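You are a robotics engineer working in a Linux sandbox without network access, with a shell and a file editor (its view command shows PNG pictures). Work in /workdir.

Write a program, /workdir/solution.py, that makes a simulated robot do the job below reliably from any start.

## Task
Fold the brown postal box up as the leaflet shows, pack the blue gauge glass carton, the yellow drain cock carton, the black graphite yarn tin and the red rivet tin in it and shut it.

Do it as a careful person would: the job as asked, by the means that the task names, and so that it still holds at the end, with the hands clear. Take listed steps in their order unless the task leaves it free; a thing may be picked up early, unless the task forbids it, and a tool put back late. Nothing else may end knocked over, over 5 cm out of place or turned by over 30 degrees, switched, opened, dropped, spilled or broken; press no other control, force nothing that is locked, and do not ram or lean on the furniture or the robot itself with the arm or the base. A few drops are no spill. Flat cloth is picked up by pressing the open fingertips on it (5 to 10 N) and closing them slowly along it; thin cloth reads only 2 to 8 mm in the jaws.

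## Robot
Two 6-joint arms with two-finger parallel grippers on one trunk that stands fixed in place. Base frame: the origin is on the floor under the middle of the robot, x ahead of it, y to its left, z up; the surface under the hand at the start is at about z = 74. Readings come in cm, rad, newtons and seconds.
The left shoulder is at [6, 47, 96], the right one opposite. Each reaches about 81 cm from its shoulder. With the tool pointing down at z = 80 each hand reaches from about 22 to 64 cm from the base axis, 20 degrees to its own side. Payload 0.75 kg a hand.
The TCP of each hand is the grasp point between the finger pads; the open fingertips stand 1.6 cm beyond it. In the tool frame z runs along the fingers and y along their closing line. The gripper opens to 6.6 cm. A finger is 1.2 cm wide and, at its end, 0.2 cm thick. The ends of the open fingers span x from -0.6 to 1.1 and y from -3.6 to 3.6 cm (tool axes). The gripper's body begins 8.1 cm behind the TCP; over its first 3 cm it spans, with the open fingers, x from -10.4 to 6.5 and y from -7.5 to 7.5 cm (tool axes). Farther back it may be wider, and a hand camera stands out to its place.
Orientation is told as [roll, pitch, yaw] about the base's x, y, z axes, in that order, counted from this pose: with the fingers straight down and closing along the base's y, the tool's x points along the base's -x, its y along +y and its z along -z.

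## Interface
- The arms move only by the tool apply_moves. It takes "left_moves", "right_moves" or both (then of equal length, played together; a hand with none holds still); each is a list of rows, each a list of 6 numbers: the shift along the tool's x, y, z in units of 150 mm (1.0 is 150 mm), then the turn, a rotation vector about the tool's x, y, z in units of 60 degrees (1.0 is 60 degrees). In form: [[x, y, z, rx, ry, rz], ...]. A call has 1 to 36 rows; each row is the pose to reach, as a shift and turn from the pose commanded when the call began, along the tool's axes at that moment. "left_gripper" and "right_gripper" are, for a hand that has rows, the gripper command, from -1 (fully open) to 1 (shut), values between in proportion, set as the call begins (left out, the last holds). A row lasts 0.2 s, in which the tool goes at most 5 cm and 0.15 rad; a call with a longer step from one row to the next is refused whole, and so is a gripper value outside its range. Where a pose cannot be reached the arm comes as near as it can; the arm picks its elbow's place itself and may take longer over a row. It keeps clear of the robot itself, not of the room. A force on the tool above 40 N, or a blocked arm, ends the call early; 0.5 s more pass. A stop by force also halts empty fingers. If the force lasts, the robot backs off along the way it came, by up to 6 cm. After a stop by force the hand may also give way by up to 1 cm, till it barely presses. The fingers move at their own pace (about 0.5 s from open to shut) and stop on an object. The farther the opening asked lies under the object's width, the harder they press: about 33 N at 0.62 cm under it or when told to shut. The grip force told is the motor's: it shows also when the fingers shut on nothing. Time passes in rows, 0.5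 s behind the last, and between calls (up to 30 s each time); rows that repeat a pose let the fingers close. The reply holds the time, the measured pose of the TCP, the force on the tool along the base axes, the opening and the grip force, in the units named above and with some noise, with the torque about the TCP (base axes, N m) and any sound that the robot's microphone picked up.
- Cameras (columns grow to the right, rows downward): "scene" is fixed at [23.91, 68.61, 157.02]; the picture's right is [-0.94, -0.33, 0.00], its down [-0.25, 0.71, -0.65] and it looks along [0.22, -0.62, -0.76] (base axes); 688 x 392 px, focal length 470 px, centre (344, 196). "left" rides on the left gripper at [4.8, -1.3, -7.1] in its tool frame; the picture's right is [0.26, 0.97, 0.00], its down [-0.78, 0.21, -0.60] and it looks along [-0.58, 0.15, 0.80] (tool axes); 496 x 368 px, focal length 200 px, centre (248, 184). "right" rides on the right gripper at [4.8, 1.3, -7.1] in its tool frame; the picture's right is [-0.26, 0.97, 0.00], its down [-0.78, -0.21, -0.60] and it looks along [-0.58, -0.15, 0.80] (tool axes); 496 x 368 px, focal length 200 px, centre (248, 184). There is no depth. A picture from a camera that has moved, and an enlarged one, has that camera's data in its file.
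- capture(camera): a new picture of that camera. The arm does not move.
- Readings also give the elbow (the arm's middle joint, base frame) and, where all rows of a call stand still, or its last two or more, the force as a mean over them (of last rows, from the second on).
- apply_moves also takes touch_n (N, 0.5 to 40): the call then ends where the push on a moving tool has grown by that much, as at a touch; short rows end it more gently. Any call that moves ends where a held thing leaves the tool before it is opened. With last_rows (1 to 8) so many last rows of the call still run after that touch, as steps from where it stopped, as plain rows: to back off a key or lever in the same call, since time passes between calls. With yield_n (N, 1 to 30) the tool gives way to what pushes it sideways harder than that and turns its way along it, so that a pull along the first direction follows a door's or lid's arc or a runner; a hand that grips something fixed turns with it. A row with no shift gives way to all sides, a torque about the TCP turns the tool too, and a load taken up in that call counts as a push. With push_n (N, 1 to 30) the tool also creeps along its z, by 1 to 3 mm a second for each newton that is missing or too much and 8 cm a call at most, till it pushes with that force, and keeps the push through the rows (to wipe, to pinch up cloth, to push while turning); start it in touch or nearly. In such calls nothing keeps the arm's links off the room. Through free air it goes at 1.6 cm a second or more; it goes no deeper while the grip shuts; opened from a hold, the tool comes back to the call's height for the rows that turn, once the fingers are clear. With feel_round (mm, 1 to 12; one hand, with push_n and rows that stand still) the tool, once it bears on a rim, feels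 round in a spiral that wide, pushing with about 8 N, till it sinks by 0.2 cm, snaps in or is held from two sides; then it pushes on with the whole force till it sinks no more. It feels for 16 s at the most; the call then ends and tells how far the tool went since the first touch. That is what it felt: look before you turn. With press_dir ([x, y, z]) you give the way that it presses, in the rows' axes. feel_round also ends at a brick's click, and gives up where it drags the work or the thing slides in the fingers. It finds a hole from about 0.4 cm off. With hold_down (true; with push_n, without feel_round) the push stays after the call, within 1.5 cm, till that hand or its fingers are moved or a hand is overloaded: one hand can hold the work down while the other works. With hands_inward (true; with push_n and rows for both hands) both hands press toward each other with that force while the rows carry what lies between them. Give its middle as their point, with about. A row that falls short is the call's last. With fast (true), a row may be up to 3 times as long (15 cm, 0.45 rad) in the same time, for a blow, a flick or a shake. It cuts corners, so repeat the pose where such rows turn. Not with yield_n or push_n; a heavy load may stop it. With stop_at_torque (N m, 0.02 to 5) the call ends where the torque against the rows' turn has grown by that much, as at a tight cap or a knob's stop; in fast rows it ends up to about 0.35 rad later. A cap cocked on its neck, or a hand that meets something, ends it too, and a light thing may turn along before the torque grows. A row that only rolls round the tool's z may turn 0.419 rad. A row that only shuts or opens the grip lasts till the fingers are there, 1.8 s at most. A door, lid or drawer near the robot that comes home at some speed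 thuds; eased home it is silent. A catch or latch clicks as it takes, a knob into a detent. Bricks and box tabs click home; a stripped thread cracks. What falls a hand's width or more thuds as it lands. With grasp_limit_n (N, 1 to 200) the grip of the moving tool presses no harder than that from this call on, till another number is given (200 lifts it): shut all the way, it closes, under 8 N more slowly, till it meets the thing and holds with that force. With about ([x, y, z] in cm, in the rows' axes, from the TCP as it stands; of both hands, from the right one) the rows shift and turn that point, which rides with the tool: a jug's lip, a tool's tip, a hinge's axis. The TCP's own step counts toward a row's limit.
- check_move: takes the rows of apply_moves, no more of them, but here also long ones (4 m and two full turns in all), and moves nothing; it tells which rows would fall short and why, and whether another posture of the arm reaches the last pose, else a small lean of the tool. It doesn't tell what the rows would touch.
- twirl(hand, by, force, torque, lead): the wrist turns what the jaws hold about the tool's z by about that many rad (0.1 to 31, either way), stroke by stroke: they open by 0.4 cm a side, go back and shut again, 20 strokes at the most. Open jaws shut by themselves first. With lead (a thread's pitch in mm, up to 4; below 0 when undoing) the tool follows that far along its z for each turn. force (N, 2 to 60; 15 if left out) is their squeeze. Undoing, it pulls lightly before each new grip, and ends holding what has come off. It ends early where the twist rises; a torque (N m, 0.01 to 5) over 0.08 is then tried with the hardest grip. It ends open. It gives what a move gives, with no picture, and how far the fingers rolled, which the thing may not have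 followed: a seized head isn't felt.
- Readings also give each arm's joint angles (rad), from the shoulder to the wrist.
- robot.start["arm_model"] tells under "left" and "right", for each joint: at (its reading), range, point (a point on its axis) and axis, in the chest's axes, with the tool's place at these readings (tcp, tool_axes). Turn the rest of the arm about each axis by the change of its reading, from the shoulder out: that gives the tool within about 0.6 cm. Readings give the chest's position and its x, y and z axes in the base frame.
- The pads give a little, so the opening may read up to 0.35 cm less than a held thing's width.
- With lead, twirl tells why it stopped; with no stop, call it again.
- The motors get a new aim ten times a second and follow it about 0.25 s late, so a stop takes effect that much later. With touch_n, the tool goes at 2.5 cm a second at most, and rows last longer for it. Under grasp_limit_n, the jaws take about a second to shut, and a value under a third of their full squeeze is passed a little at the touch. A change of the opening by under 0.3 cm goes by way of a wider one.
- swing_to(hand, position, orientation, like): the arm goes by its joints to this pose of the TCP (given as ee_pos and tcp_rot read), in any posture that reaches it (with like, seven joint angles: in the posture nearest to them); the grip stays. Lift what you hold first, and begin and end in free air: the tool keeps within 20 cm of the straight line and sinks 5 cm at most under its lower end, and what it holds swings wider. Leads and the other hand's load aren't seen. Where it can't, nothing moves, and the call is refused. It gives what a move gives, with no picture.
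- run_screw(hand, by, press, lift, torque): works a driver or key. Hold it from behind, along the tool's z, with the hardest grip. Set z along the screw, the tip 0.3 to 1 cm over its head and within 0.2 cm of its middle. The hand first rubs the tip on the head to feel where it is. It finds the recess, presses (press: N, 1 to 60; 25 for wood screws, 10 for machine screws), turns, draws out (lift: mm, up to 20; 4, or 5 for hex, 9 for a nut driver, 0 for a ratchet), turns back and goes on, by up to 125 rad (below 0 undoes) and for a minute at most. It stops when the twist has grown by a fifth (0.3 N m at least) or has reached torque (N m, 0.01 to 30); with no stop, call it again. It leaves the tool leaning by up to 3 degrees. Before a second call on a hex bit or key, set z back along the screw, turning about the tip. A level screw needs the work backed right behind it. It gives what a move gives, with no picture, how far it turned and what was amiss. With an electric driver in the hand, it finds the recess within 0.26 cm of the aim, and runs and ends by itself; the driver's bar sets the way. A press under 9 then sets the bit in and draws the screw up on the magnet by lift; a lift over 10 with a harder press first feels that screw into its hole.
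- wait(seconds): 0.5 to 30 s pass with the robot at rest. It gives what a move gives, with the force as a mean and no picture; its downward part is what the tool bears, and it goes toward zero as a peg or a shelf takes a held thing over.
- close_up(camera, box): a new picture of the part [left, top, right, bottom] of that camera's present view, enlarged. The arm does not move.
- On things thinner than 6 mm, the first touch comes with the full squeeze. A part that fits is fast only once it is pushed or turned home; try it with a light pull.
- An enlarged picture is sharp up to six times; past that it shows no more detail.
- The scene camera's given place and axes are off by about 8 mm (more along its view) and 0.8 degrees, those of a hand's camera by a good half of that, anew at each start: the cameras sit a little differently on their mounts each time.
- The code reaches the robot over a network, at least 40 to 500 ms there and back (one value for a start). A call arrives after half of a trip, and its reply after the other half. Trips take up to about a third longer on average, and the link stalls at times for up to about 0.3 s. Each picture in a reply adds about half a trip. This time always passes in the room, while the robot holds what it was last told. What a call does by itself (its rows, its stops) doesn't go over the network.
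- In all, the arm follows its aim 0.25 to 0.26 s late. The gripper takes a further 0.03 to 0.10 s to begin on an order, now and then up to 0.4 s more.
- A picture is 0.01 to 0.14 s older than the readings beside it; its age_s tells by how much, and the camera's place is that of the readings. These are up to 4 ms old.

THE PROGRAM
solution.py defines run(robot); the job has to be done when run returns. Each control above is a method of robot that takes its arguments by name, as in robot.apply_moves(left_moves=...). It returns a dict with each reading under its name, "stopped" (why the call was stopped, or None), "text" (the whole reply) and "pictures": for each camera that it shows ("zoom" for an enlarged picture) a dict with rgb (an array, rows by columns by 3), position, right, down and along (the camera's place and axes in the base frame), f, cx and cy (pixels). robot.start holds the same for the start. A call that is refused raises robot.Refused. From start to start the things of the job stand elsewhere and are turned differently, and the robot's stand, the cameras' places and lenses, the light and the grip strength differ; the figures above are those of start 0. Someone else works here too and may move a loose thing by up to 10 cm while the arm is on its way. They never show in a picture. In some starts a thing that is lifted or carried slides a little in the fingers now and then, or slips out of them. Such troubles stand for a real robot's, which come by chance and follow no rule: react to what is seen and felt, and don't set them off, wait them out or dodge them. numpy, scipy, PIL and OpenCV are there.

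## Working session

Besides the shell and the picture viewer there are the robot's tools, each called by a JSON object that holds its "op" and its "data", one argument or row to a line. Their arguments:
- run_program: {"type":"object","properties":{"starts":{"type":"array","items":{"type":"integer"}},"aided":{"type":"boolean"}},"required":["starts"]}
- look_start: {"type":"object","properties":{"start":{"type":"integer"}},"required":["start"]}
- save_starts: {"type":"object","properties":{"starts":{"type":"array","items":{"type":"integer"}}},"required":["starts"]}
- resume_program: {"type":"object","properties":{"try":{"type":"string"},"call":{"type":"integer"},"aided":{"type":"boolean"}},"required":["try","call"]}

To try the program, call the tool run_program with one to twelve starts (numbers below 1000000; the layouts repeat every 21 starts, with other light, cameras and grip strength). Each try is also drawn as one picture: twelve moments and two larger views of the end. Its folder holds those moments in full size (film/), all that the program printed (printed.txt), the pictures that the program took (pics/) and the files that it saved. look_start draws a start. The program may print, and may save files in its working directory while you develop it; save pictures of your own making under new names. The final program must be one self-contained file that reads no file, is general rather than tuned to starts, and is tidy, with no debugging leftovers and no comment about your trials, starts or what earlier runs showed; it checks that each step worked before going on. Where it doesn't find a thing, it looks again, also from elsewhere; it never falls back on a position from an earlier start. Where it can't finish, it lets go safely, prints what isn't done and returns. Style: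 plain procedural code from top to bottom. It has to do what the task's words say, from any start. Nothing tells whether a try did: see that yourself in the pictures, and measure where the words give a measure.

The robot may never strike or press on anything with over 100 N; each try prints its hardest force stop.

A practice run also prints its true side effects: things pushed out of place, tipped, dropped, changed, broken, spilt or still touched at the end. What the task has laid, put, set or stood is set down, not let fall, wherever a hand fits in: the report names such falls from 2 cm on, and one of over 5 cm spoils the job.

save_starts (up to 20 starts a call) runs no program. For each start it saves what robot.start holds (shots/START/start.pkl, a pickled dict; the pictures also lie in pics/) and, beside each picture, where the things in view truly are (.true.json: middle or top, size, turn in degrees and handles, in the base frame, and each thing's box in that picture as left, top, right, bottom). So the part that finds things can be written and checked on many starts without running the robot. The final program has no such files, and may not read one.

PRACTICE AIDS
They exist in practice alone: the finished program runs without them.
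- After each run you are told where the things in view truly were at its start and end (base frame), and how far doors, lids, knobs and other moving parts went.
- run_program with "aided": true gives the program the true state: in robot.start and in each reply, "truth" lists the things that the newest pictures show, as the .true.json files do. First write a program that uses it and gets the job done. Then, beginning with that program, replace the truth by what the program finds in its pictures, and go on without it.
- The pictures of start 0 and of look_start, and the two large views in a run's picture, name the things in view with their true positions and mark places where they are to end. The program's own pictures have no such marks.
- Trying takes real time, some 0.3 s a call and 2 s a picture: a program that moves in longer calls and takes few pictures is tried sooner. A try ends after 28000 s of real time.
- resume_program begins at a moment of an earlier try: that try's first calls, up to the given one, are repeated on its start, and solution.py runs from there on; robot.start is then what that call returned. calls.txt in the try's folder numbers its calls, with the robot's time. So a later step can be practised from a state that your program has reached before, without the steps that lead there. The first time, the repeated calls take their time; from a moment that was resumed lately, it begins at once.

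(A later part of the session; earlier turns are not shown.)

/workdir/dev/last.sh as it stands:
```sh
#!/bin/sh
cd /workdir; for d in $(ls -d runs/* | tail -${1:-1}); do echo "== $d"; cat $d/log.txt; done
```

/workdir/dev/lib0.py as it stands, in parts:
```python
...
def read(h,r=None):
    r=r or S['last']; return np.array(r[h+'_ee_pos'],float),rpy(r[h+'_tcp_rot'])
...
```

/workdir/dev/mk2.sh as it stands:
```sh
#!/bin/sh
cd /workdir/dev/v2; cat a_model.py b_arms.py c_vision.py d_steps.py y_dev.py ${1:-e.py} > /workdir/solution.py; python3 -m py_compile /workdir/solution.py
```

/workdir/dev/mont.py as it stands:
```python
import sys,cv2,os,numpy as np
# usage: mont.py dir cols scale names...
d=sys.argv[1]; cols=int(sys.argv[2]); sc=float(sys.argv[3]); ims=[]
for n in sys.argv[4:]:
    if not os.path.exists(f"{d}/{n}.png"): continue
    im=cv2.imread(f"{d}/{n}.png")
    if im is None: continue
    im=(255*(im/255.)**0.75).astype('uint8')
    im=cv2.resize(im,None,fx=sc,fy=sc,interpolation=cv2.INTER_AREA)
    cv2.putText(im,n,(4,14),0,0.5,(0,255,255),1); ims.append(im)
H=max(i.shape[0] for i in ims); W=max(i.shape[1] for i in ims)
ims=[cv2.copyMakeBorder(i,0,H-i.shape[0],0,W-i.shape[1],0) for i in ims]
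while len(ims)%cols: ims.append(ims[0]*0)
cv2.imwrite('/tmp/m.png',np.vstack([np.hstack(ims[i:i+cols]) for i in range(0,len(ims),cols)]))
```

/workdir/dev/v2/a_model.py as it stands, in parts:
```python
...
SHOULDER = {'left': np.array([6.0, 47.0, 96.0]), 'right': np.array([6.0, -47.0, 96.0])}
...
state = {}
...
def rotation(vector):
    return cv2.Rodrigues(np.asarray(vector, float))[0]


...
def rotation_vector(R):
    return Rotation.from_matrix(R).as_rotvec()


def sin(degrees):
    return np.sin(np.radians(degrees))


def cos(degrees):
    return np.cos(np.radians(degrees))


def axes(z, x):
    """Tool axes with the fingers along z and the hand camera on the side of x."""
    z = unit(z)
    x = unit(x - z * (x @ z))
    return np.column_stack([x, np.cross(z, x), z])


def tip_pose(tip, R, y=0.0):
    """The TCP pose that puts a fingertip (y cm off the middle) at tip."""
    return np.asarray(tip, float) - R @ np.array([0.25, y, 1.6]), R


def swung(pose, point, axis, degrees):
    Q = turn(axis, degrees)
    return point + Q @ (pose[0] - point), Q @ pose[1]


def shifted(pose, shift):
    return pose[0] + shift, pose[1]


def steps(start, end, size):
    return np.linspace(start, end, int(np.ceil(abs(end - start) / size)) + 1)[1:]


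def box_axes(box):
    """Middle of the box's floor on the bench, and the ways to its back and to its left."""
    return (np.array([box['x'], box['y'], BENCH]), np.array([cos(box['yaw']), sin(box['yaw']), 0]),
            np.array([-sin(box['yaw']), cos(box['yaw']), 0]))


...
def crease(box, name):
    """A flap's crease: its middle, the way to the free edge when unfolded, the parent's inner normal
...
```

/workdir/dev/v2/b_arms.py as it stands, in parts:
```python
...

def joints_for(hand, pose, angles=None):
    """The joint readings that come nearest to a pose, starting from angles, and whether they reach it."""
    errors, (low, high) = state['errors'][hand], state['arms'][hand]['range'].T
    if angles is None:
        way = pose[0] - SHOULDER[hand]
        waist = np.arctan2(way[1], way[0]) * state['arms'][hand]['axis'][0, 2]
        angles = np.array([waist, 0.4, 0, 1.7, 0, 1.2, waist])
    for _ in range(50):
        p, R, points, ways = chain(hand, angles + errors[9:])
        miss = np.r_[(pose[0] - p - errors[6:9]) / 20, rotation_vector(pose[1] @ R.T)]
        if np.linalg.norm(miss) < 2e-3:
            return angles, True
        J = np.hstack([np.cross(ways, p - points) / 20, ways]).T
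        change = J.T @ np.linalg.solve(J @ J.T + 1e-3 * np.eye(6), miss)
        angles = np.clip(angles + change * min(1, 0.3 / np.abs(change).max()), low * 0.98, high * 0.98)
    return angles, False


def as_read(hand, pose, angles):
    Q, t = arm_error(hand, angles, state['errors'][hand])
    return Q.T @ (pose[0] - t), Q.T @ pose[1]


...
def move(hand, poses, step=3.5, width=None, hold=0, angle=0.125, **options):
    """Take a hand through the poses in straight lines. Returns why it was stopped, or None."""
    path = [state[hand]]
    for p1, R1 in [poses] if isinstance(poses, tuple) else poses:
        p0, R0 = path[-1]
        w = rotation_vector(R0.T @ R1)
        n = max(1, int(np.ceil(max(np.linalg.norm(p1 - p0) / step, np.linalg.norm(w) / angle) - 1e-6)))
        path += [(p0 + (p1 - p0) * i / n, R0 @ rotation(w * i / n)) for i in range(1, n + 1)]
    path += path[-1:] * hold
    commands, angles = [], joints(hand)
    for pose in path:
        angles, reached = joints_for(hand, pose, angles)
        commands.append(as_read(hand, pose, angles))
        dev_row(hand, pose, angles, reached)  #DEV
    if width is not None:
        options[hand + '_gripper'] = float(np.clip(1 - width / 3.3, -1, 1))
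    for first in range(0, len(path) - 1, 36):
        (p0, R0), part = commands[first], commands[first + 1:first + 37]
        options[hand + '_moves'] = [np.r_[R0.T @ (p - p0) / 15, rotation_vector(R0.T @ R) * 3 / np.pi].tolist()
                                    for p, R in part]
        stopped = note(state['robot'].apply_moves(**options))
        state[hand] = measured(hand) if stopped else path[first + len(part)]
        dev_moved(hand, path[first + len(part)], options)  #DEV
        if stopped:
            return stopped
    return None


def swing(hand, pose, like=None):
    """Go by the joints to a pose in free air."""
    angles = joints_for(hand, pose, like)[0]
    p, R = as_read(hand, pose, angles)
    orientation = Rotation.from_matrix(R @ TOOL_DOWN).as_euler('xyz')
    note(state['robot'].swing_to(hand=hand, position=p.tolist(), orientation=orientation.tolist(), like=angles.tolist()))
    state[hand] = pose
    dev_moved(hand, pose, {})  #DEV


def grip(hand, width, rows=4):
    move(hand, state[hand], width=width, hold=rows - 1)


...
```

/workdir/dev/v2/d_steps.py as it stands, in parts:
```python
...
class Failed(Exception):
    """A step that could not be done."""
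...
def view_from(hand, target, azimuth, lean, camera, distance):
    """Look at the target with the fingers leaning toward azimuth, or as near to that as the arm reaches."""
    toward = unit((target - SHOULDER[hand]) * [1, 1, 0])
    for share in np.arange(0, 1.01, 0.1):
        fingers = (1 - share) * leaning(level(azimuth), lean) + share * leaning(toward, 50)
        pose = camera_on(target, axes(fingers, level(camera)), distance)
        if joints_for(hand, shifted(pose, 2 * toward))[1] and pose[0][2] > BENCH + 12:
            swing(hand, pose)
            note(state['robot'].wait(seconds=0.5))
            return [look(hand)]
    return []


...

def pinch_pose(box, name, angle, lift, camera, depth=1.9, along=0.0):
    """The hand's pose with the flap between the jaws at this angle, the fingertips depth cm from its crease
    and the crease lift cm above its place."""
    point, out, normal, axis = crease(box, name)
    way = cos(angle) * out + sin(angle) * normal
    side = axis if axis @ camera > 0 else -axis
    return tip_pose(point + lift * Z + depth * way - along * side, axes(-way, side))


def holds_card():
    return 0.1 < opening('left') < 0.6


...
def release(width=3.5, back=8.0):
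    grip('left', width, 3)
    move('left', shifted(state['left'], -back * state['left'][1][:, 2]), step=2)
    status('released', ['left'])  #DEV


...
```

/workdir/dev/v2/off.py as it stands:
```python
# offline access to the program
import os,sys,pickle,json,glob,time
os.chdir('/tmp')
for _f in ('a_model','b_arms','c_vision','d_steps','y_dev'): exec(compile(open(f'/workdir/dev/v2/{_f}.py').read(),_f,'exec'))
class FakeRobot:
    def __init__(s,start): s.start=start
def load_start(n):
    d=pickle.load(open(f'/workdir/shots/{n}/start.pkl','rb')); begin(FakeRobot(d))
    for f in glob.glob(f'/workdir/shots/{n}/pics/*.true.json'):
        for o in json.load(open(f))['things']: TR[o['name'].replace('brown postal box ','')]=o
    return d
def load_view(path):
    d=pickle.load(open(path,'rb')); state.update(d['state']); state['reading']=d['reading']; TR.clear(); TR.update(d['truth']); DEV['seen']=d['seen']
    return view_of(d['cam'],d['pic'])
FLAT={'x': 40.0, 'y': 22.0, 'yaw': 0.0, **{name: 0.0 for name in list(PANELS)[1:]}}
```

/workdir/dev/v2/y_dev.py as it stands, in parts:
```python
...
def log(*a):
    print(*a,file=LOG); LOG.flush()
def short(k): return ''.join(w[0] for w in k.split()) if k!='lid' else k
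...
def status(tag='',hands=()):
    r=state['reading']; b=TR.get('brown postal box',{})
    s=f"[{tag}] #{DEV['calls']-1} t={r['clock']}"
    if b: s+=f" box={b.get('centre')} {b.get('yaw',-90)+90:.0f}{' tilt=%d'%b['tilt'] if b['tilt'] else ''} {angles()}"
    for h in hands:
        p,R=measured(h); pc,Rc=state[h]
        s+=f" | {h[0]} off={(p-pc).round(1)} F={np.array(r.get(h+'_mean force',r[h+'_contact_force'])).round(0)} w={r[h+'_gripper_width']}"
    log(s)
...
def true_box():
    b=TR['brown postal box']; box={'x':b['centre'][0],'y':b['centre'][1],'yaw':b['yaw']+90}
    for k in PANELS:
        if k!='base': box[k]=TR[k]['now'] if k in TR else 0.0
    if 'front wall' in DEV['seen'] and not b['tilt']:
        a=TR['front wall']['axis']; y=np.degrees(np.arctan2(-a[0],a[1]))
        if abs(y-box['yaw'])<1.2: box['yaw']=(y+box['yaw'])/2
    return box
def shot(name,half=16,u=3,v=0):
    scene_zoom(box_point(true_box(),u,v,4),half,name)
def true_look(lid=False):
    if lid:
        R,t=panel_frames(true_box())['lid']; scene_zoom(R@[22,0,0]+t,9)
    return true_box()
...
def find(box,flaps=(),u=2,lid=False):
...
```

View /workdir/start0/pics/000_scene.png

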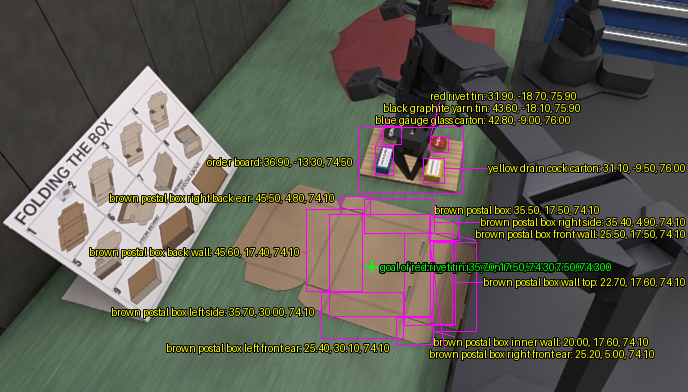

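View /workdir/runs/034_start10/c.png

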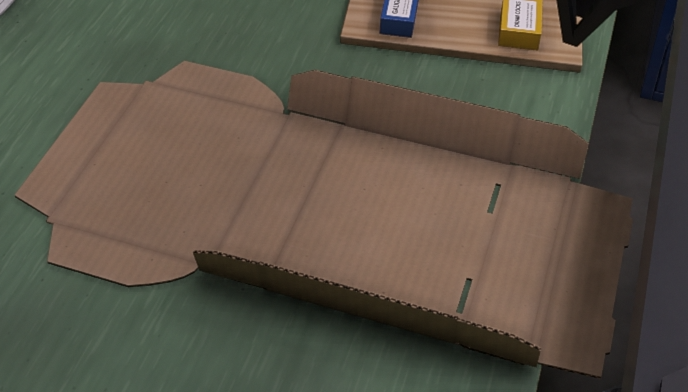

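```bash
cd /workdir; ls pics | head; ls runs/001*/ runs/001*/pics runs/002*/ | head -60; cat shots/10/pics/000_scene.true.json | head -80
```

```text
runs/002_start0/:
calls.txt
film
film.png
pics
printed.txt
solution.py
{"time_s": 0.0, "things": [{"name": "brown postal box", "centre": [42.6, 28.2, 74.1], "size": [20.3, 15.3, 0.3], "yaw": -63.0, "tilt": 0, "foot_top_z": [74.0, 74.3], "box": [331, 212, 433, 301]}, {"name": "blue gauge glass carton", "centre": [43.2, -1.3, 76.0], "size": [7.4, 3.2, 2.0], "yaw": -82.0, "tilt": 0, "foot_top_z": [75.0, 77.0], "box": [407, 142, 425, 170]}, {"name": "brown postal box inside", "top": [42.8, 28.2, 74.3], "size": [17.6, 11.6], "yaw": -63.0}, {"name": "yellow drain cock carton", "centre": [31.6, -2.5, 76.0], "size": [5.8, 3.8, 2.0], "yaw": -82.0, "tilt": 0, "foot_top_z": [75.0, 77.0], "box": [460, 151, 480, 176]}, {"name": "black graphite yarn tin", "centre": [44.5, -10.4, 75.9], "size": [4.8, 4.8, 1.9], "yaw": -82.0, "tilt": 0, "foot_top_z": [75.0, 76.9], "box": [410, 125, 431, 143]}, {"name": "red rivet tin", "centre": [32.9, -11.6, 75.9], "size": [4.2, 4.2, 1.9], "yaw": -82.0, "tilt": 0, "foot_top_z": [75.0, 76.9], "box": [462, 132, 481, 149]}, {"name": "order board", "centre": [37.6, -5.9, 74.5], "size": [17.0, 23.0, 1.0], "yaw": -82.0, "tilt": 0, "foot_top_z": [74.0, 75.0], "box": [389, 128, 497, 185]}, {"name": "brown postal box front wall", "centre": [33.6, 23.6, 74.1], "moves": "turns", "axis": [-0.45, 0.89, 0.0], "pivot": [35.8, 24.7, 74.1], "now": -0.0, "shut_open": [90.0, 0.0], "box": [408, 209, 461, 292]}, {"name": "brown postal box wall top", "centre": [31.2, 22.3, 74.1], "moves": "turns", "axis": [-0.45, 0.89, 0.0], "pivot": [31.5, 22.5, 74.1], "now": -0.0, "shut_open": [90.0, 0.0], "box": [432, 211, 464, 288]}, {"name":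 "brown postal box inner wall", "centre": [28.8, 21.1, 74.1], "handles": [[27.4, 20.4, 74.1]], "moves": "turns", "axis": [-0.45, 0.89, 0.0], "pivot": [30.9, 22.2, 74.1], "now": -0.0, "shut_open": [90.0, 0.0], "box": [436, 210, 490, 287]}, {"name": "brown postal box right front ear", "centre": [39.2, 12.3, 74.1], "handles": [[37.0, 11.7, 74.1]], "moves": "turns", "axis": [-0.45, 0.89, 0.0], "pivot": [41.8, 13.6, 74.1], "now": -0.0, "shut_open": [90.0, 0.0], "box": [402, 196, 435, 212]}, {"name": "brown postal box right side", "centre": [48.3, 17.0, 74.1], "moves": "turns", "axis": [-0.89, -0.45, 0.0], "pivot": [47.2, 19.1, 74.1], "now": 0.0, "shut_open": [90.0, 0.0], "box": [331, 197, 406, 218]}, {"name": "brown postal box left front ear", "centre": [27.8, 34.7, 74.1], "handles": [[26.2, 32.8, 74.1]], "moves": "turns", "axis": [-0.45, 0.89, 0.0], "pivot": [30.4, 36.1, 74.1], "now": -0.0, "shut_open": [90.0, 0.0], "box": [432, 289, 472, 314]}, {"name": "brown postal box left side", "centre": [36.9, 39.4, 74.1], "moves": "turns", "axis": [0.89, 0.45, 0.0], "pivot": [38.0, 37.2, 74.1], "now": 0.0, "shut_open": [90.0, 0.0], "box": [344, 291, 439, 324]}, {"name": "brown postal box back wall", "centre": [51.6, 32.7, 74.1], "moves": "turns", "axis": [0.45, -0.89, 0.0], "pivot": [49.4, 31.6, 74.1], "now": -0.0, "shut_open": [90.0, 0.0], "box": [307, 219, 343, 303]}, {"name": "brown postal box right back ear", "centre": [57.2, 21.5, 74.1], "handles": [[58.9, 22.8, 74.1]], "moves": "turns", "axis": [0.45, -0.89, 0.0], "pivot": [54.9, 20.2, 74.1], "now": 0.0, "shut_open": [90.0, 0.0], "box": [304, 203, 333, 221]}]}ls: cannot access 'runs/001*/': No such file or directory
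ls: cannot access 'runs/001*/pics': No such file or directory
```

```bash
cd /workdir/dev/v2; cat > /tmp/t1.py <<'E'
exec(open('/workdir/dev/v2/off.py').read())
load_start(10)
print(state['arms']['left']['range'].T)
def ear_pose(box,name,angle,sense,r=3.2):
    point,out,normal,axis=crease(box,name)
    up=axis*np.sign(axis[2]); way=cos(angle)*out+sin(angle)*normal
    return tip_pose(point+r*way,axes(-up,sense*way))
for xy in ((36.5,26.1),(37,30),(36,33)):
  box={**FLAT,'x':xy[0],'y':xy[1],'left side':72,'right side':72}
  for name in ('left front ear','right front ear','left back ear','right back ear'):
    for sense in (1,-1):
        a=None; ok=[];J=[]
        for ang in range(0,171,10):
            a,r=joints_for('left',ear_pose(box,name,ang,sense),a); ok.append(r); J.append(a)
        J=np.array(J)
        print(xy,name,sense,''.join('+' if o else '.' for o in ok),J[0],J[-1][[4,5,6]])
for n in range(20):
    load_start(n); b=TR['order board']; yaw=b['yaw']+90
    print(n,b['centre'][:2],yaw,'left edge y %.1f'%(b['centre'][1]+11.5*cos(yaw)+8.5*abs(sin(yaw))),'box',TR['brown postal box']['centre'][:2],TR['brown postal box']['yaw']+90)
E
python3 /tmp/t1.py
```

```text
[[-3.05 -1.82  0.    0.03 -3.05 -1.83 -3.05]
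 [ 3.05  1.22  0.    3.11  3.05  2.2   3.05]]
(36.5, 26.1) left front ear 1 ++++++++++++++++++ [ 0.16  0.13  0.    2.65  0.8   0.44 -0.58] [0.66 0.52 2.52]
(36.5, 26.1) left front ear -1 +++............... [0.17 0.12 0.   2.66 0.82 0.43 2.55] [0.65 0.52 2.99]
(36.5, 26.1) right front ear 1 ++++++++++++++++++ [ 1.09  0.59  0.    1.74 -0.16  1.1   1.18] [-0.19  1.15 -1.89]
(36.5, 26.1) right front ear -1 ++++++............ [ 1.1   0.58  0.    1.75 -0.16  1.09 -1.95] [-0.2   1.15 -2.99]
(36.5, 26.1) left back ear 1 ++++++++++++++++++ [0.08 0.53 0.   1.86 0.45 0.78 2.89] [ 0.52  0.67 -0.13]
(36.5, 26.1) left back ear -1 ++++++++++++++++.. [ 0.08  0.54  0.    1.83  0.45  0.79 -0.24] [ 0.52  0.66 -2.99]
(36.5, 26.1) right back ear 1 ++++++++++++++++++ [ 0.76  0.97  0.    0.97 -0.23  1.42 -2.33] [-0.22  1.28  0.74]
(36.5, 26.1) right back ear -1 +++++++++++++..... [ 0.75  0.99  0.    0.94 -0.23  1.43  0.81] [-0.22  1.27  2.99]
(37, 30) left front ear 1 ++++++++++++++++++ [-0.03  0.13  0.    2.64  0.72  0.49 -0.69] [0.62 0.57 2.42]
(37, 30) left front ear -1 +++............... [-0.03  0.12  0.    2.66  0.73  0.48  2.44] [0.61 0.57 2.99]
(37, 30) right front ear 1 ++++++++++++++++++ [ 1.03  0.52  0.    1.88 -0.19  1.02  1.15] [-0.22  1.07 -1.93]
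(37, 30) right front ear -1 ++++++............ [ 1.04  0.51  0.    1.89 -0.19  1.02 -1.98] [-0.22  1.08 -2.99]
(37, 30) left back ear 1 ++++++++++++++++++ [-0.01  0.54  0.    1.84  0.44  0.82  2.82] [ 0.49  0.71 -0.22]
(37, 30) left back ear -1 ++++++++++++++++.. [-0.01  0.55  0.    1.81  0.43  0.83 -0.32] [ 0.5   0.7  -2.99]
(37, 30) right back ear 1 ++++++++++++++++++ [ 0.7   0.88  0.    1.15 -0.25  1.32 -2.36] [-0.24  1.2   0.71]
(37, 30) right back ear -1 +++++++++++++..... [ 0.69  0.9   0.    1.12 -0.25  1.33  0.77] [-0.24  1.18  2.99]
(36, 33) left front ear 1 ++++++++++++++++++ [-0.18  0.12  0.    2.66  0.66  0.52 -0.79] [0.59 0.58 2.33]
(36, 33) left front ear -1 ++++.............. [-0.19  0.11  0.    2.68  0.67  0.51  2.34] [0.59 0.59 2.99]
(36, 33) right front ear 1 ++++++++++++++++++ [ 1.01  0.45  0.    2.01 -0.2   0.95  1.15] [-0.24  1.   -1.93]
(36, 33) right front ear -1 ++++++............ [ 1.02  0.45  0.    2.03 -0.2   0.95 -1.98] [-0.24  1.01 -2.99]
(36, 33) left back ear 1 ++++++++++++++++++ [-0.09  0.52  0.    1.88  0.43  0.82  2.74] [ 0.49  0.72 -0.3 ]
(36, 33) left back ear -1 +++++++++++++++... [-0.09  0.53  0.    1.85  0.43  0.83 -0.39] [ 0.49  0.71 -2.99]
(36, 33) right back ear 1 ++++++++++++++++++ [ 0.66  0.8   0.    1.33 -0.26  1.23 -2.36] [-0.26  1.12  0.7 ]
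(36, 33) right back ear -1 +++++++++++++..... [ 0.66  0.81  0.    1.3  -0.26  1.24  0.77] [-0.26  1.11  2.99]
0 [36.9, -13.3] 5.0 left edge y -1.1 box [35.5, 17.5] 0.0
1 [35.0, -10.1] 17.0 left edge y 3.4 box [38.4, 24.9] 26.0
2 [38.0, -4.4] -2.0 left edge y 7.4 box [43.5, 25.7] 15.0
3 [35.5, -6.3] 1.0 left edge y 5.3 box [35.9, 21.8] -9.0
4 [36.7, -16.4] 2.0 left edge y -4.6 box [35.3, 18.3] -35.0
5 [36.4, -9.0] -4.0 left edge y 3.1 box [37.1, 19.1] 9.0
6 [37.9, -14.8] 2.0 left edge y -3.0 box [42.1, 17.0] 34.0
7 [37.7, -9.7] 6.0 left edge y 2.6 box [39.8, 24.3] 18.0
8 [36.2, -11.2] 16.0 left edge y 2.2 box [39.8, 18.2] 9.0
9 [37.0, -7.7] -10.0 left edge y 5.1 box [38.3, 23.7] 17.0
10 [37.6, -5.9] 8.0 left edge y 6.7 box [42.6, 28.2] 27.0
11 [36.0, -11.9] 2.0 left edge y -0.1 box [34.5, 17.5] 34.0
12 [39.5, -6.7] 4.0 left edge y 5.4 box [40.5, 23.7] 24.0
13 [35.4, -11.2] -1.0 left edge y 0.4 box [38.2, 21.7] 8.0
14 [37.4, -10.0] 4.0 left edge y 2.1 box [35.3, 20.1] 3.0
15 [39.5, -15.6] 20.0 left edge y -1.9 box [41.7, 19.9] 26.0
16 [39.8, -6.6] 1.0 left edge y 5.0 box [41.6, 20.6] 18.0
17 [35.5, -8.2] 8.0 left edge y 4.4 box [40.8, 22.4] 10.0
18 [36.0, -16.4] 15.0 left edge y -3.1 box [35.0, 19.5] 4.0
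19 [36.3, -15.7] -13.0 left edge y -2.6 box [35.9, 16.7] 12.0
```

```bash
cd /workdir/dev/v2; cat >> d_steps.py <<'E'


def ear_pose(box, name, angle, out=0.0):
    """The hand's pose with an ear between the jaws, the fingers coming down along its crease."""
    point, flat, normal, axis = crease(box, name)
    up, way = axis * np.sign(axis[2]), cos(angle) * flat + sin(angle) * normal
    return tip_pose(point + 3.1 * way + out * up, axes(-up, way))


def fold_ear(box, name, end=165):
    start = box[name]
    swing('left', ear_pose(box, name, start, 9))
    move('left', ear_pose(box, name, start, 3.5), width=3.2, hold=1)
    move('left', ear_pose(box, name, start, 0.3), step=1.2, hold=1)
    status('around', ['left'])  #DEV
    grip('left', 0)
    status('pinched', ['left'])  #DEV
    if not holds_card():
        raise Failed(f'the {name} is not in the jaws')
    move('left', [ear_pose(box, name, a, 0.3) for a in steps(start, 90, 7)], hold=1)
    status(f'{name} 90', ['left'])  #DEV
    move('left', [ear_pose(box, name, a, 0.3) for a in steps(90, end, 7)], hold=3)
    status(f'{name} {end}', ['left'])  #DEV
    shot(short(name))  #DEV
    move('left', [ear_pose(box, name, a, 0.3) for a in steps(end, 88, 7)], hold=1)
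    release(2.5, 7)
E
cat > e.py <<'E'
RESUME='/workdir/runs/034_start10'
def body():
    for name in ('left front ear','right front ear','left back ear','right back ear'):
        box=true_look()
        fold_ear(box,name)
    box=find(true_box(),(),lid=True)
    shot('c'); status('end')
E
sh ../mk2.sh
```

```text
(no output)
```

{"op": "resume_program", "data": {
  "try": "034_start10",
  "call": 106,
  "aided": true
}}

```text
start 10: the program ran to its end; ended at 266 s after 45 calls; force stops 0; side effects: none; picture: runs/035_start10/film.png
truly, at the start (base frame, cm): brown postal box middle [42.6, 28.2, 74.1], turned -63.0 degrees; blue gauge glass carton middle [43.2, -1.3, 76.0], turned -82.0 degrees; brown postal box inside top [42.8, 28.2, 74.3], turned -63.0 degrees; yellow drain cock carton middle [31.6, -2.5, 76.0], turned -82.0 degrees; black graphite yarn tin middle [44.5, -10.4, 75.9], turned -82.0 degrees; red rivet tin middle [32.9, -11.6, 75.9], turned -82.0 degrees; order board middle [37.6, -5.9, 74.5], turned -82.0 degrees; brown postal box front wall middle [33.6, 23.6, 74.1], turned to -0.0 degrees (shut 90.0, open 0.0); brown postal box wall top middle [31.2, 22.3, 74.1], turned to -0.0 degrees (shut 90.0, open 0.0); brown postal box inner wall middle [28.8, 21.1, 74.1], turned to -0.0 degrees (shut 90.0, open 0.0); brown postal box right front ear middle [39.2, 12.3, 74.1], turned to -0.0 degrees (shut 90.0, open 0.0); brown postal box right side middle [48.3, 17.0, 74.1], turned to 0.0 degrees (shut 90.0, open 0.0); brown postal box left front ear middle [27.8, 34.7, 74.1], turned to -0.0 degrees (shut 90.0, open 0.0); brown postal box left side middle [36.9, 39.4, 74.1], turned to 0.0 degrees (shut 90.0, open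 0.0); brown postal box back wall middle [51.6, 32.7, 74.1], turned to -0.0 degrees (shut 90.0, open 0.0); brown postal box right back ear middle [57.2, 21.5, 74.1], turned to 0.0 degrees (shut 90.0, open 0.0)
truly, at the end (base frame, cm): brown postal box middle [35.1, 25.3, 74.2], turned -99.0 degrees; blue gauge glass carton middle [43.2, -1.3, 76.0], turned -82.0 degrees; brown postal box inside top [35.2, 25.2, 74.3], turned -99.0 degrees; yellow drain cock carton middle [31.6, -2.5, 76.0], turned -82.0 degrees; black graphite yarn tin middle [44.5, -10.4, 75.9], turned -82.0 degrees; red rivet tin middle [32.9, -11.6, 75.9], turned -82.0 degrees; brown postal box right front ear middle [25.9, 18.6, 77.3], turned to 77.4 degrees (shut 90.0, open 0.0); brown postal box left front ear middle [28.7, 35.0, 77.5], turned to 80.0 degrees (shut 90.0, open 0.0); brown postal box front wall middle [25.1, 26.9, 74.2], turned to 0.2 degrees (shut 90.0, open 0.0); brown postal box wall top middle [22.4, 27.4, 74.2], turned to -0.1 degrees (shut 90.0, open 0.0); brown postal box inner wall middle [19.8, 27.8, 74.2], turned to -0.0 degrees (shut 90.0, open 0.0); brown postal box right side middle [33.3, 14.6, 76.5], turned to 73.3 degrees (shut 90.0, open 0.0); brown postal box left side middle [36.9, 36.3, 76.3], turned to 65.0 degrees (shut 90.0, open 0.0); brown postal box right back ear middle [42.6, 15.0, 77.0], turned to 48.2 degrees (shut 90.0, open 0.0); brown postal box left back ear middle [44.4, 32.6, 77.4], turned to 74.9 degrees (shut 90.0, open 0.0); brown postal box back wall middle [45.0, 23.6, 74.2], turned to -0.1 degrees (shut 90.0, open 0.0)
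truly, parts that move: brown postal box front wall turns from 90 (shut) to 0 (open) degrees: -0 at the start, -0 to 1.1 on the way, 0.2 at the end; brown postal box wall top turns from 90 (shut) to 0 (open) degrees: -0 at the start, -0.1 to -0 on the way, -0.1 at the end; brown postal box inner wall turns from 90 (shut) to 0 (open) degrees: -0 at the start, -0 to -0 on the way, -0 at the end; brown postal box right front ear turns from 90 (shut) to 0 (open) degrees: -0 at the start, -4.6 to 144.1 on the way, 77.4 at the end; brown postal box right side turns from 90 (shut) to 0 (open) degrees: 0 at the start, -0.1 to 138.8 on the way, 73.3 at the end; brown postal box left front ear turns from 90 (shut) to 0 (open) degrees: -0 at the start, -2.7 to 149 on the way, 80 at the end; brown postal box left side turns from 90 (shut) to 0 (open) degrees: 0 at the start, 0 to 137 on the way, 65 at the end; brown postal box back wall turns from 90 (shut) to 0 (open) degrees: -0 at the start, -0.4 to 11.3 on the way, -0.1 at the end
```

```bash
cd /workdir; sh dev/last.sh; python3 dev/mont.py $(ls -d runs/*|tail -1) 3 0.7 lfe rfe lbe rbe c
```

```text
== runs/035_start10
resumed 172.0 173.0
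[around] #108 t=178.1 box=[36.5, 26.1, 74.1] -1 ls=72 rs=72 | l off=[0.1 0.  0. ] F=[3. 0. 5.] w=3.17
[pinched] #109 t=179.9 box=[36.5, 26.1, 74.2] -1 ls=71 rs=72 lfe=-3 | l off=[-0.1 -0.  -0. ] F=[-1. -0.  4.] w=0.21
[left front ear 90] #110 t=183.7 box=[37.3, 27.4, 74.1] 5 ls=74 rs=72 lfe=83 | l off=[-0.3  0.  -0. ] F=[-7.  1.  5.] w=0.21
[left front ear 165] #111 t=187.2 box=[37.7, 27.6, 74.2] 7 ls=70 rs=72 lfe=149 | l off=[-0.2 -0.2  0.2] F=[-9.  2. 16.] w=0.21
[released] #115 t=194.8 box=[37.8, 27.5, 74.1] 8 ls=72 rs=72 lfe=81 | l off=[-0.6  0.1 -0.7] F=[-1. -1. -9.] w=2.5
[around] #118 t=199.8 box=[37.8, 27.5, 74.1] 8 ls=72 rs=72 lfe=81 | l off=[-0.1  0.1 -0.3] F=[ 1. -2.  4.] w=3.22
[pinched] #119 t=201.5 box=[37.8, 27.5, 74.1] 7 ls=72 rs=71 lfe=81 | l off=[-0.2  0.2 -0.3] F=[-2.  3.  4.] w=0.17
[right front ear 90] #120 t=205.1 box=[38.0, 27.4, 74.2] 6 ls=72 rs=71 lfe=80 rfe=87 | l off=[-0.1  0.4 -0.3] F=[-4.  6.  4.] w=0.17
[right front ear 165] #121 t=208.6 box=[40.4, 25.8, 74.1] -7 ls=72 rs=68 lfe=80 rfe=144 | l off=[-0.1  0.5  0. ] F=[-8.  9. 10.] w=0.24
[released] #125 t=215.4 box=[40.0, 26.1, 74.1] -4 ls=72 rs=65 lfe=80 rfe=78 | l off=[-0.4  0.9 -1.6] F=[ 1. -0. -7.] w=2.52
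[around] #128 t=221.7 box=[40.0, 26.1, 74.1] -4 ls=72 rs=65 lfe=80 | l off=[-0.2  0.2 -0.1] F=[2. 1. 6.] w=3.23
[pinched] #129 t=223.5 box=[40.0, 26.2, 74.2] -4 ls=71 rs=65 lfe=80 lbe=-2 | l off=[-0.2  0.  -0.1] F=[2. 0. 6.] w=0.16
[left back ear 90] #130 t=227.2 box=[39.8, 26.3, 74.1] -5 ls=73 rs=65 lfe=80 rfe=78 lbe=88 | l off=[ 0.2  0.2 -0.2] F=[12. -1.  4.] w=0.16
[left back ear 165] #131 t=230.8 box=[37.5, 28.2, 74.1] -18 ls=67 rs=65 lfe=80 rfe=78 lbe=144 | l off=[ 0.4 -0.2  0.2] F=[11. -2.  8.] w=0.26
[released] #135 t=238.2 box=[37.4, 28.1, 74.1] -17 ls=65 rs=65 lfe=80 rfe=78 lbe=75 | l off=[-1.1  0.  -1.6] F=[-1. -1. -7.] w=2.45
[around] #138 t=245.0 box=[37.4, 28.1, 74.1] -17 ls=65 rs=65 rfe=78 lbe=75 | l off=[ 0.6 -1.1 -0.7] F=[ 1. -3.  4.] w=3.15
[pinched] #139 t=246.8 box=[36.7, 27.3, 74.5] -16 tilt=2 ls=65 rs=64 rfe=78 lbe=75 rbe=-3 bw=2 | l off=[ 0.8 -0.8 -0.7] F=[ 2. -2.  7.] w=0.19
[right back ear 90] #140 t=250.3 box=[34.9, 25.1, 74.1] -5 ls=65 rs=80 lfe=80 rfe=78 lbe=75 rbe=75 | l off=[ 1.  -0.1 -1. ] F=[ 8. -6.  6.] w=0.24
  !! IK left [38.41 15.94 78.4 ] [ 0.89  0.76  0.    1.44  2.76 -1.22  2.98]
  !! short left [ 2.07  0.33 -0.29] 38deg goal [38.41 15.94 78.4 ] #141
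[right back ear 165] #141 t=252.6 box=[35.5, 24.6, 74.2] -8 ls=65 rs=82 lfe=80 rfe=78 lbe=75 rbe=113 | l off=[ 2.1  0.3 -0.3] F=[ 7. -5.  9.] w=0.5
  !! IK left [39.68 16.92 79.01] [ 0.86  0.83  0.    1.28  2.76 -1.27  1.65]
  !! short left [ 1.94 -1.73 -1.16] 33deg goal [41.71 16.92 79.28] #143
  !! short left [ 1.93 -1.7  -1.15] 33deg goal [41.71 16.92 79.28] #144
  !! short left [ 1.77 -1.08 -2.7 ] 34deg goal [40.84 14.12 85.64] #145
[released] #145 t=259.6 box=[35.1, 25.3, 74.2] -9 ls=65 rs=73 rfe=77 lbe=75 rbe=48 | l off=[ 1.8 -1.1 -2.7] F=[ 1. -1. -7.] w=2.49
   seen 35.3 25.3 -9.6 ls=65 rs=73 lfe=80 rfe=77 lbe=75 rbe=48 74 | true 35.1 25.3 -9.1 ls=65 rs=73 lfe=80 rfe=77 lbe=75 rbe=48
[end] #150 t=265.2 box=[35.1, 25.3, 74.2] -9 ls=65 rs=73 lfe=80 rfe=77 lbe=75 rbe=48
```

View /tmp/m.png

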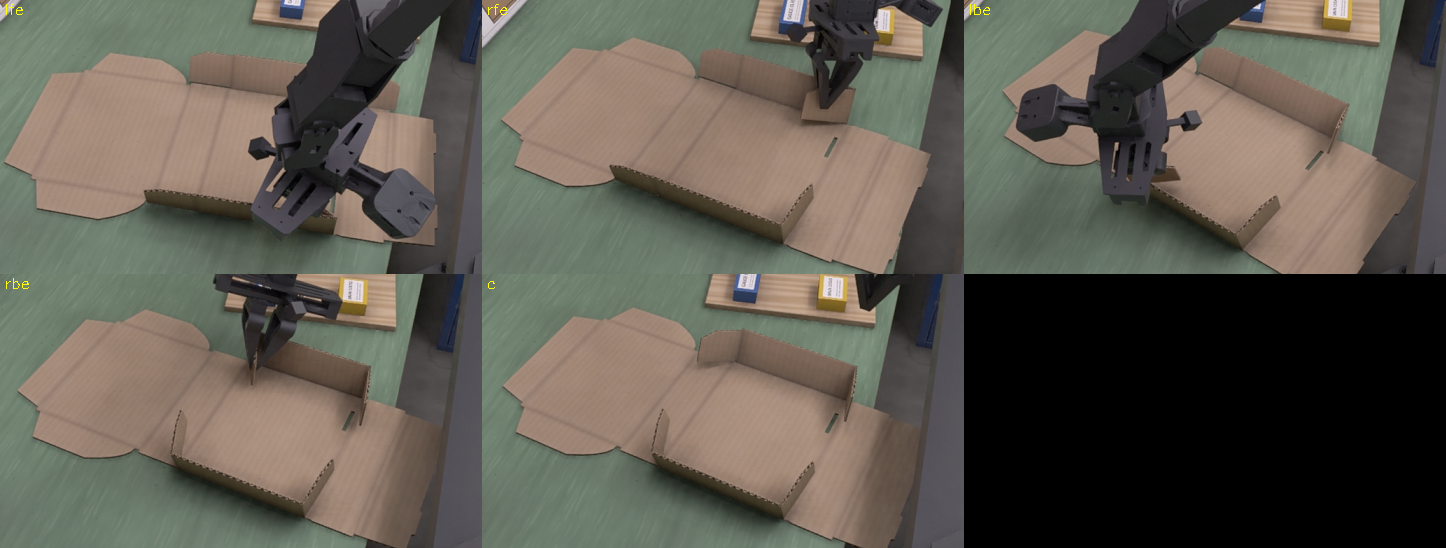

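```bash
cd /workdir; ls runs | tail -3; sed -n 105,155p runs/035_start10/calls.txt | cut -c1-200
```

```text
033_start10
034_start10
035_start10
105 172.6 s close_up
106 173.0 s close_up
107 175.1 s swing_to
108 176.5 s apply_moves
109 178.1 s apply_moves
110 179.9 s apply_moves
111 183.7 s apply_moves
112 187.2 s apply_moves
113 187.4 s close_up
114 190.7 s apply_moves
115 193.1 s apply_moves
116 194.8 s apply_moves
117 196.9 s swing_to
118 198.2 s apply_moves
119 199.8 s apply_moves
120 201.5 s apply_moves
121 205.1 s apply_moves
122 208.6 s apply_moves
123 208.9 s close_up
124 212.3 s apply_moves
125 213.9 s apply_moves
126 215.4 s apply_moves
127 218.8 s swing_to
128 220.1 s apply_moves
129 221.7 s apply_moves
130 223.5 s apply_moves
131 227.2 s apply_moves
132 230.8 s apply_moves
133 231.0 s close_up
134 234.3 s apply_moves
135 236.7 s apply_moves
136 238.2 s apply_moves
137 242.1 s swing_to
138 243.5 s apply_moves
139 245.0 s apply_moves
140 246.8 s apply_moves
141 250.3 s apply_moves
142 252.6 s apply_moves
143 252.8 s close_up
144 256.1 s apply_moves
145 258.1 s apply_moves
146 259.6 s apply_moves
147 263.9 s swing_to
148 265.2 s wait
149 265.4 s capture
150 265.8 s close_up
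151 266.2 s close_up
```

```bash
cd /workdir/dev/v2; python3 - <<'E'
import re
s=open('b_arms.py').read()
old=s[s.index('def joints_for('):s.index('    for _ in range(50):')]
new='''def joints_for(hand, pose, angles):
    """The joint readings that come nearest to a pose, starting from angles, and whether they reach it."""
    errors, (low, high) = state['errors'][hand], state['arms'][hand]['range'].T
'''
s=s.replace(old,new)
s=s.replace('''def as_read(''','''def along(poses, step, angle):
    """The poses, with as many between them as keep each step and turn this small."""
    path = poses[:1]
    for p1, R1 in poses[1:]:
        p0, R0 = path[-1]
        w = rotation_vector(R0.T @ R1)
        n = max(1, int(np.ceil(max(np.linalg.norm(p1 - p0) / step, np.linalg.norm(w) / angle) - 1e-6)))
        path += [(p0 + (p1 - p0) * i / n, R0 @ rotation(w * i / n)) for i in range(1, n + 1)]
    return path


def posture_for(hand, poses):
    """The joint readings at the first pose from which the arm follows the rest best, and whether it can."""
    way = poses[0][0] - SHOULDER[hand]
    waist = np.arctan2(way[1], way[0]) * state['arms'][hand]['axis'][0, 2]
    choices = []
    for forearm, roll in ((0, 0), (0, -2), (0, 2), (1.5, -2), (1.5, 1), (-1.5, 2), (-1.5, -1)):
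        first = angles = joints_for(hand, poses[0], np.array([waist, 0.4, 0, 1.7, forearm, 1.0, roll]))[0]
        misses = 0
        for pose in along(poses, 6, 0.4):
            angles, reached = joints_for(hand, pose, angles)
            misses += not reached
        choices.append((misses, abs(first[4]), list(first)))
        if misses == 0 and abs(first[4]) < 1.6:
            break
    misses, _, first = min(choices)
    return np.array(first), misses == 0


def as_read(''')
old=s[s.index('    path = [state[hand]]\n'):s.index('    path += path[-1:] * hold')]
s=s.replace(old,'''    path = along([state[hand]] + ([poses] if isinstance(poses, tuple) else poses), step, angle)
''')
s=s.replace('''def swing(hand, pose, like=None):
    """Go by the joints to a pose in free air."""
    angles = joints_for(hand, pose, like)[0]
''','''def swing(hand, pose, then=()):
    """Go by the joints to a pose in free air, in a posture that suits the poses to come."""
    angles, fine = posture_for(hand, [pose, *then])
    if not fine: log('  !! no posture', hand, pose[0])  #DEV
''')
open('b_arms.py','w').write(s)
s=open('d_steps.py').read()
s=s.replace("joints_for(hand, shifted(pose, 2 * toward))[1]","posture_for(hand, [shifted(pose, 2 * toward)])[1]")
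s=s.replace("    swing('left', ear_pose(box, name, start, 9))","    swing('left', ear_pose(box, name, start, 9), [ear_pose(box, name, a) for a in (start, 90, end)])")
s=s.replace("along=0.0):","offset=0.0):").replace("- along * side","- offset * side")
s+='''

def side_grasp(box, name, u, angle, slant):
    """The hand's pose with a side between the jaws at u, the fingers slanting so far toward the box's front."""
    _, U, V = box_axes(box)
    point, out, normal, _ = crease(box, name)
    up = cos(angle) * out + sin(angle) * normal
    return tip_pose(point + u * U + 1.8 * up, axes(-cos(slant) * up - sin(slant) * U, -U))


def raise_front_wall(box, goal):
    """Stand the box on its front wall, which bends the wall's crease; then set the box down at the goal."""
    def tipped(box, tilt):
        grasp = side_grasp(box, 'right side', -2, 88, 35)
        return shifted(swung(grasp, crease(box, 'front wall')[0], box_axes(box)[2], -tilt), 0.3 * Z)

    grasp = side_grasp(box, 'right side', -2, box['right side'], 35)
    above = shifted(grasp, -8 * grasp[1][:, 2])
    work = {**box, 'x': 38.0, 'y': 27.0, 'yaw': 0.0}
    path = [tipped(work, tilt) for tilt in range(0, 91, 10)]
    swing('left', above, [grasp, *path, tipped(goal, 0)])
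    move('left', [shifted(grasp, -4 * grasp[1][:, 2]), grasp], step=1.3, width=3.2, hold=1)
    status('around', ['left'])  #DEV
    grip('left', 0)
    if not holds_card():
        raise Failed('the right side is not in the jaws')
    move('left', [tipped(box, 0), path[0]], step=1.5, angle=0.07)
    status('work', ['left'])  #DEV
    move('left', path[:6], step=1.5, angle=0.07)
    status('50', ['left'])  #DEV
    move('left', path[6:], step=1.5, angle=0.07, hold=2)
    status('90', ['left'])  #DEV
    shot('tipped', 22)  #DEV
    move('left', path[::-1], step=1.5, angle=0.09)
    status('back', ['left'])  #DEV
    move('left', tipped(goal, 0), step=1.5, angle=0.07, hold=1)
    release(2.5, 7)
'''
open('d_steps.py','w').write(s)
E
cat > e.py <<'E'
RESUME='/workdir/runs/035_start10'
def body():
    box=true_look()
    fold_ear(box,'right back ear')
    box=true_look()
    raise_front_wall(box,{**box,'x':36,'y':18.7,'yaw':0})
    box=find(true_box(),(),lid=True)
    shot('c'); status('end')
E
sh ../mk2.sh
```

```text
(no output)
```

{"op": "resume_program", "data": {
  "try": "035_start10",
  "call": 136,
  "aided": true
}}

```text
start 10: the program ran to its end; ended at 291 s after 26 calls; force stops 0; side effects: none; picture: runs/036_start10/film.png
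truly, at the start (base frame, cm): brown postal box middle [42.6, 28.2, 74.1], turned -63.0 degrees; blue gauge glass carton middle [43.2, -1.3, 76.0], turned -82.0 degrees; brown postal box inside top [42.8, 28.2, 74.3], turned -63.0 degrees; yellow drain cock carton middle [31.6, -2.5, 76.0], turned -82.0 degrees; black graphite yarn tin middle [44.5, -10.4, 75.9], turned -82.0 degrees; red rivet tin middle [32.9, -11.6, 75.9], turned -82.0 degrees; order board middle [37.6, -5.9, 74.5], turned -82.0 degrees; brown postal box front wall middle [33.6, 23.6, 74.1], turned to -0.0 degrees (shut 90.0, open 0.0); brown postal box wall top middle [31.2, 22.3, 74.1], turned to -0.0 degrees (shut 90.0, open 0.0); brown postal box inner wall middle [28.8, 21.1, 74.1], turned to -0.0 degrees (shut 90.0, open 0.0); brown postal box right front ear middle [39.2, 12.3, 74.1], turned to -0.0 degrees (shut 90.0, open 0.0); brown postal box right side middle [48.3, 17.0, 74.1], turned to 0.0 degrees (shut 90.0, open 0.0); brown postal box left front ear middle [27.8, 34.7, 74.1], turned to -0.0 degrees (shut 90.0, open 0.0); brown postal box left side middle [36.9, 39.4, 74.1], turned to 0.0 degrees (shut 90.0, open 0.0); brown postal box back wall middle [51.6, 32.7, 74.1], turned to -0.0 degrees (shut 90.0, open 0.0); brown postal box right back ear middle [57.2, 21.5, 74.1], turned to 0.0 degrees (shut 90.0, open 0.0)
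truly, at the end (base frame, cm): brown postal box middle [37.5, 21.6, 74.2], turned -92.0 degrees; blue gauge glass carton middle [43.2, -1.3, 76.0], turned -82.0 degrees; brown postal box inside top [37.7, 21.6, 74.3], turned -92.0 degrees; yellow drain cock carton middle [31.6, -2.5, 76.0], turned -82.0 degrees; black graphite yarn tin middle [44.5, -10.4, 75.9], turned -82.0 degrees; red rivet tin middle [32.9, -11.6, 75.9], turned -82.0 degrees; brown postal box right front ear middle [29.3, 13.8, 77.3], turned to 77.4 degrees (shut 90.0, open 0.0); brown postal box left front ear middle [29.9, 30.4, 77.5], turned to 79.8 degrees (shut 90.0, open 0.0); brown postal box front wall middle [27.4, 21.9, 74.2], turned to 0.5 degrees (shut 90.0, open 0.0); brown postal box wall top middle [24.7, 22.0, 74.2], turned to -0.7 degrees (shut 90.0, open 0.0); brown postal box inner wall middle [22.0, 22.1, 74.1], turned to -0.8 degrees (shut 90.0, open 0.0); brown postal box right side middle [37.2, 10.8, 76.5], turned to 73.4 degrees (shut 90.0, open 0.0); brown postal box left side middle [37.8, 32.8, 76.3], turned to 65.0 degrees (shut 90.0, open 0.0); brown postal box right back ear middle [45.2, 13.1, 77.2], turned to 76.6 degrees (shut 90.0, open 0.0); brown postal box left back ear middle [45.8, 30.2, 77.4], turned to 74.8 degrees (shut 90.0, open 0.0); brown postal box back wall middle [47.6, 21.4, 74.2], turned to -0.0 degrees (shut 90.0, open 0.0)
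truly, parts that move: brown postal box front wall turns from 90 (shut) to 0 (open) degrees: -0 at the start, -0 to 12.6 on the way, 0.5 at the end; brown postal box wall top turns from 90 (shut) to 0 (open) degrees: -0 at the start, -0.7 to 1.3 on the way, -0.7 at the end; brown postal box inner wall turns from 90 (shut) to 0 (open) degrees: -0 at the start, -0.9 to 0.6 on the way, -0.8 at the end; brown postal box right front ear turns from 90 (shut) to 0 (open) degrees: -0 at the start, -0.9 to 144.1 on the way, 77.4 at the end; brown postal box right side turns from 90 (shut) to 0 (open) degrees: 0 at the start, 0 to 87.7 on the way, 73.4 at the end; brown postal box left front ear turns from 90 (shut) to 0 (open) degrees: -0 at the start, -2.7 to 149 on the way, 79.8 at the end; brown postal box left side turns from 90 (shut) to 0 (open) degrees: 0 at the start, 0 to 73.6 on the way, 65 at the end; brown postal box back wall turns from 90 (shut) to 0 (open) degrees: -0 at the start, -1.4 to 0.4 on the way, -0 at the end
```

```bash
cd /workdir; sh dev/last.sh; python3 dev/mont.py $(ls -d runs/*|tail -1) 2 0.8 tipped c; tail -5 $(ls -d runs/*|tail -1)/calls.txt
```

```text
== runs/036_start10
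resumed 238.2 238.2
[around] #138 t=244.9 box=[37.4, 28.1, 74.1] -17 rs=65 rfe=78 lbe=75 | l off=[-0.2 -0.1 -0.4] F=[ 2. -3.  5.] w=3.15
[pinched] #139 t=246.6 box=[37.3, 28.1, 74.2] -17 rs=64 rfe=78 lbe=75 rbe=-2 | l off=[-0.2  0.2 -0.5] F=[-4.  6.  5.] w=0.2
[right back ear 90] #140 t=250.3 box=[37.0, 28.1, 74.1] -16 ls=65 rs=65 rfe=78 lbe=75 rbe=89 | l off=[-0.   0.  -0.6] F=[  9. -10.   2.] w=0.2
[right back ear 165] #141 t=253.8 box=[33.7, 27.0, 74.2] -1 ls=65 rs=58 rfe=78 lbe=75 rbe=141 | l off=[0.4 0.4 0. ] F=[2. 1. 8.] w=0.3
[released] #145 t=260.9 box=[36.2, 28.5, 74.1] -15 rs=57 rfe=77 lbe=75 rbe=76 | l off=[-0.4  0.6 -2. ] F=[ 1. -0. -6.] w=2.47
[around] #147 t=265.8 box=[36.2, 28.5, 74.1] -15 rs=57 lfe=80 rfe=77 lbe=75 rbe=76 | l off=[ 0.1 -0.3  0. ] F=[ 14. -17.   6.] w=3.17
[work] #149 t=270.7 box=[37.7, 27.5, 74.2] -1 rs=87 lfe=80 rfe=77 lbe=75 rbe=76 | l off=[-0.4  0.5 -0.4] F=[-11.   8.   6.] w=0.19
[50] #150 t=274.7 box=[34.7, 27.5, 78.4] 0 tilt=25 ls=65 rs=86 lfe=80 rfe=77 lbe=75 rbe=76 fw=13 | l off=[-0.1  0.4 -0.9] F=[ 6. -9. -2.] w=0.2
  !! short left [ 1.7  -0.03  0.48] 14deg goal [27.37 16.74 81.23] #151
[90] #151 t=277.2 box=[32.0, 27.0, 80.1] 0 tilt=36 ls=65 rs=88 lfe=80 rfe=77 lbe=75 rbe=76 fw=10 | l off=[ 1.7 -0.   0.5] F=[ 0. -0.  6.] w=0.19
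  !! short left [ 0.17 -0.16 -0.86] 14deg goal [37.12 16.74 77.42] #153
[back] #153 t=282.2 box=[38.0, 27.0, 74.1] 0 rs=87 lfe=80 rfe=77 lbe=75 rbe=76 | l off=[ 0.2 -0.2 -0.9] F=[-16.  11.  21.] w=0.19
  !! short left [ 1.83  2.78 -0.78] 14deg goal [35.12  8.44 77.42] #154
  !! short left [ 1.3   2.31 -1.39] 14deg goal [35.12  8.44 77.42] #155
  !! short left [-2.67  2.52 -6.92] 14deg goal [39.14  8.24 83.15] #156
[released] #156 t=286.6 box=[37.5, 21.6, 74.2] -1 rs=76 lfe=80 rfe=77 rbe=82 | l off=[-2.7  2.5 -6.9] F=[-17.  13.   5.] w=2.48
   seen 37.6 21.7 -2.0 ls=65 rs=76 lfe=80 rfe=77 lbe=75 rbe=82 59 | true 37.5 21.6 -1.9 ls=65 rs=73 lfe=80 rfe=77 lbe=75 rbe=77
[end] #161 t=290.3 box=[37.5, 21.6, 74.2] -2 ls=65 rs=73 lfe=80 rfe=77 lbe=75 rbe=77
158 289.1 s swing_to
159 290.3 s wait
160 290.5 s capture
161 290.9 s close_up
162 291.2 s close_up
```

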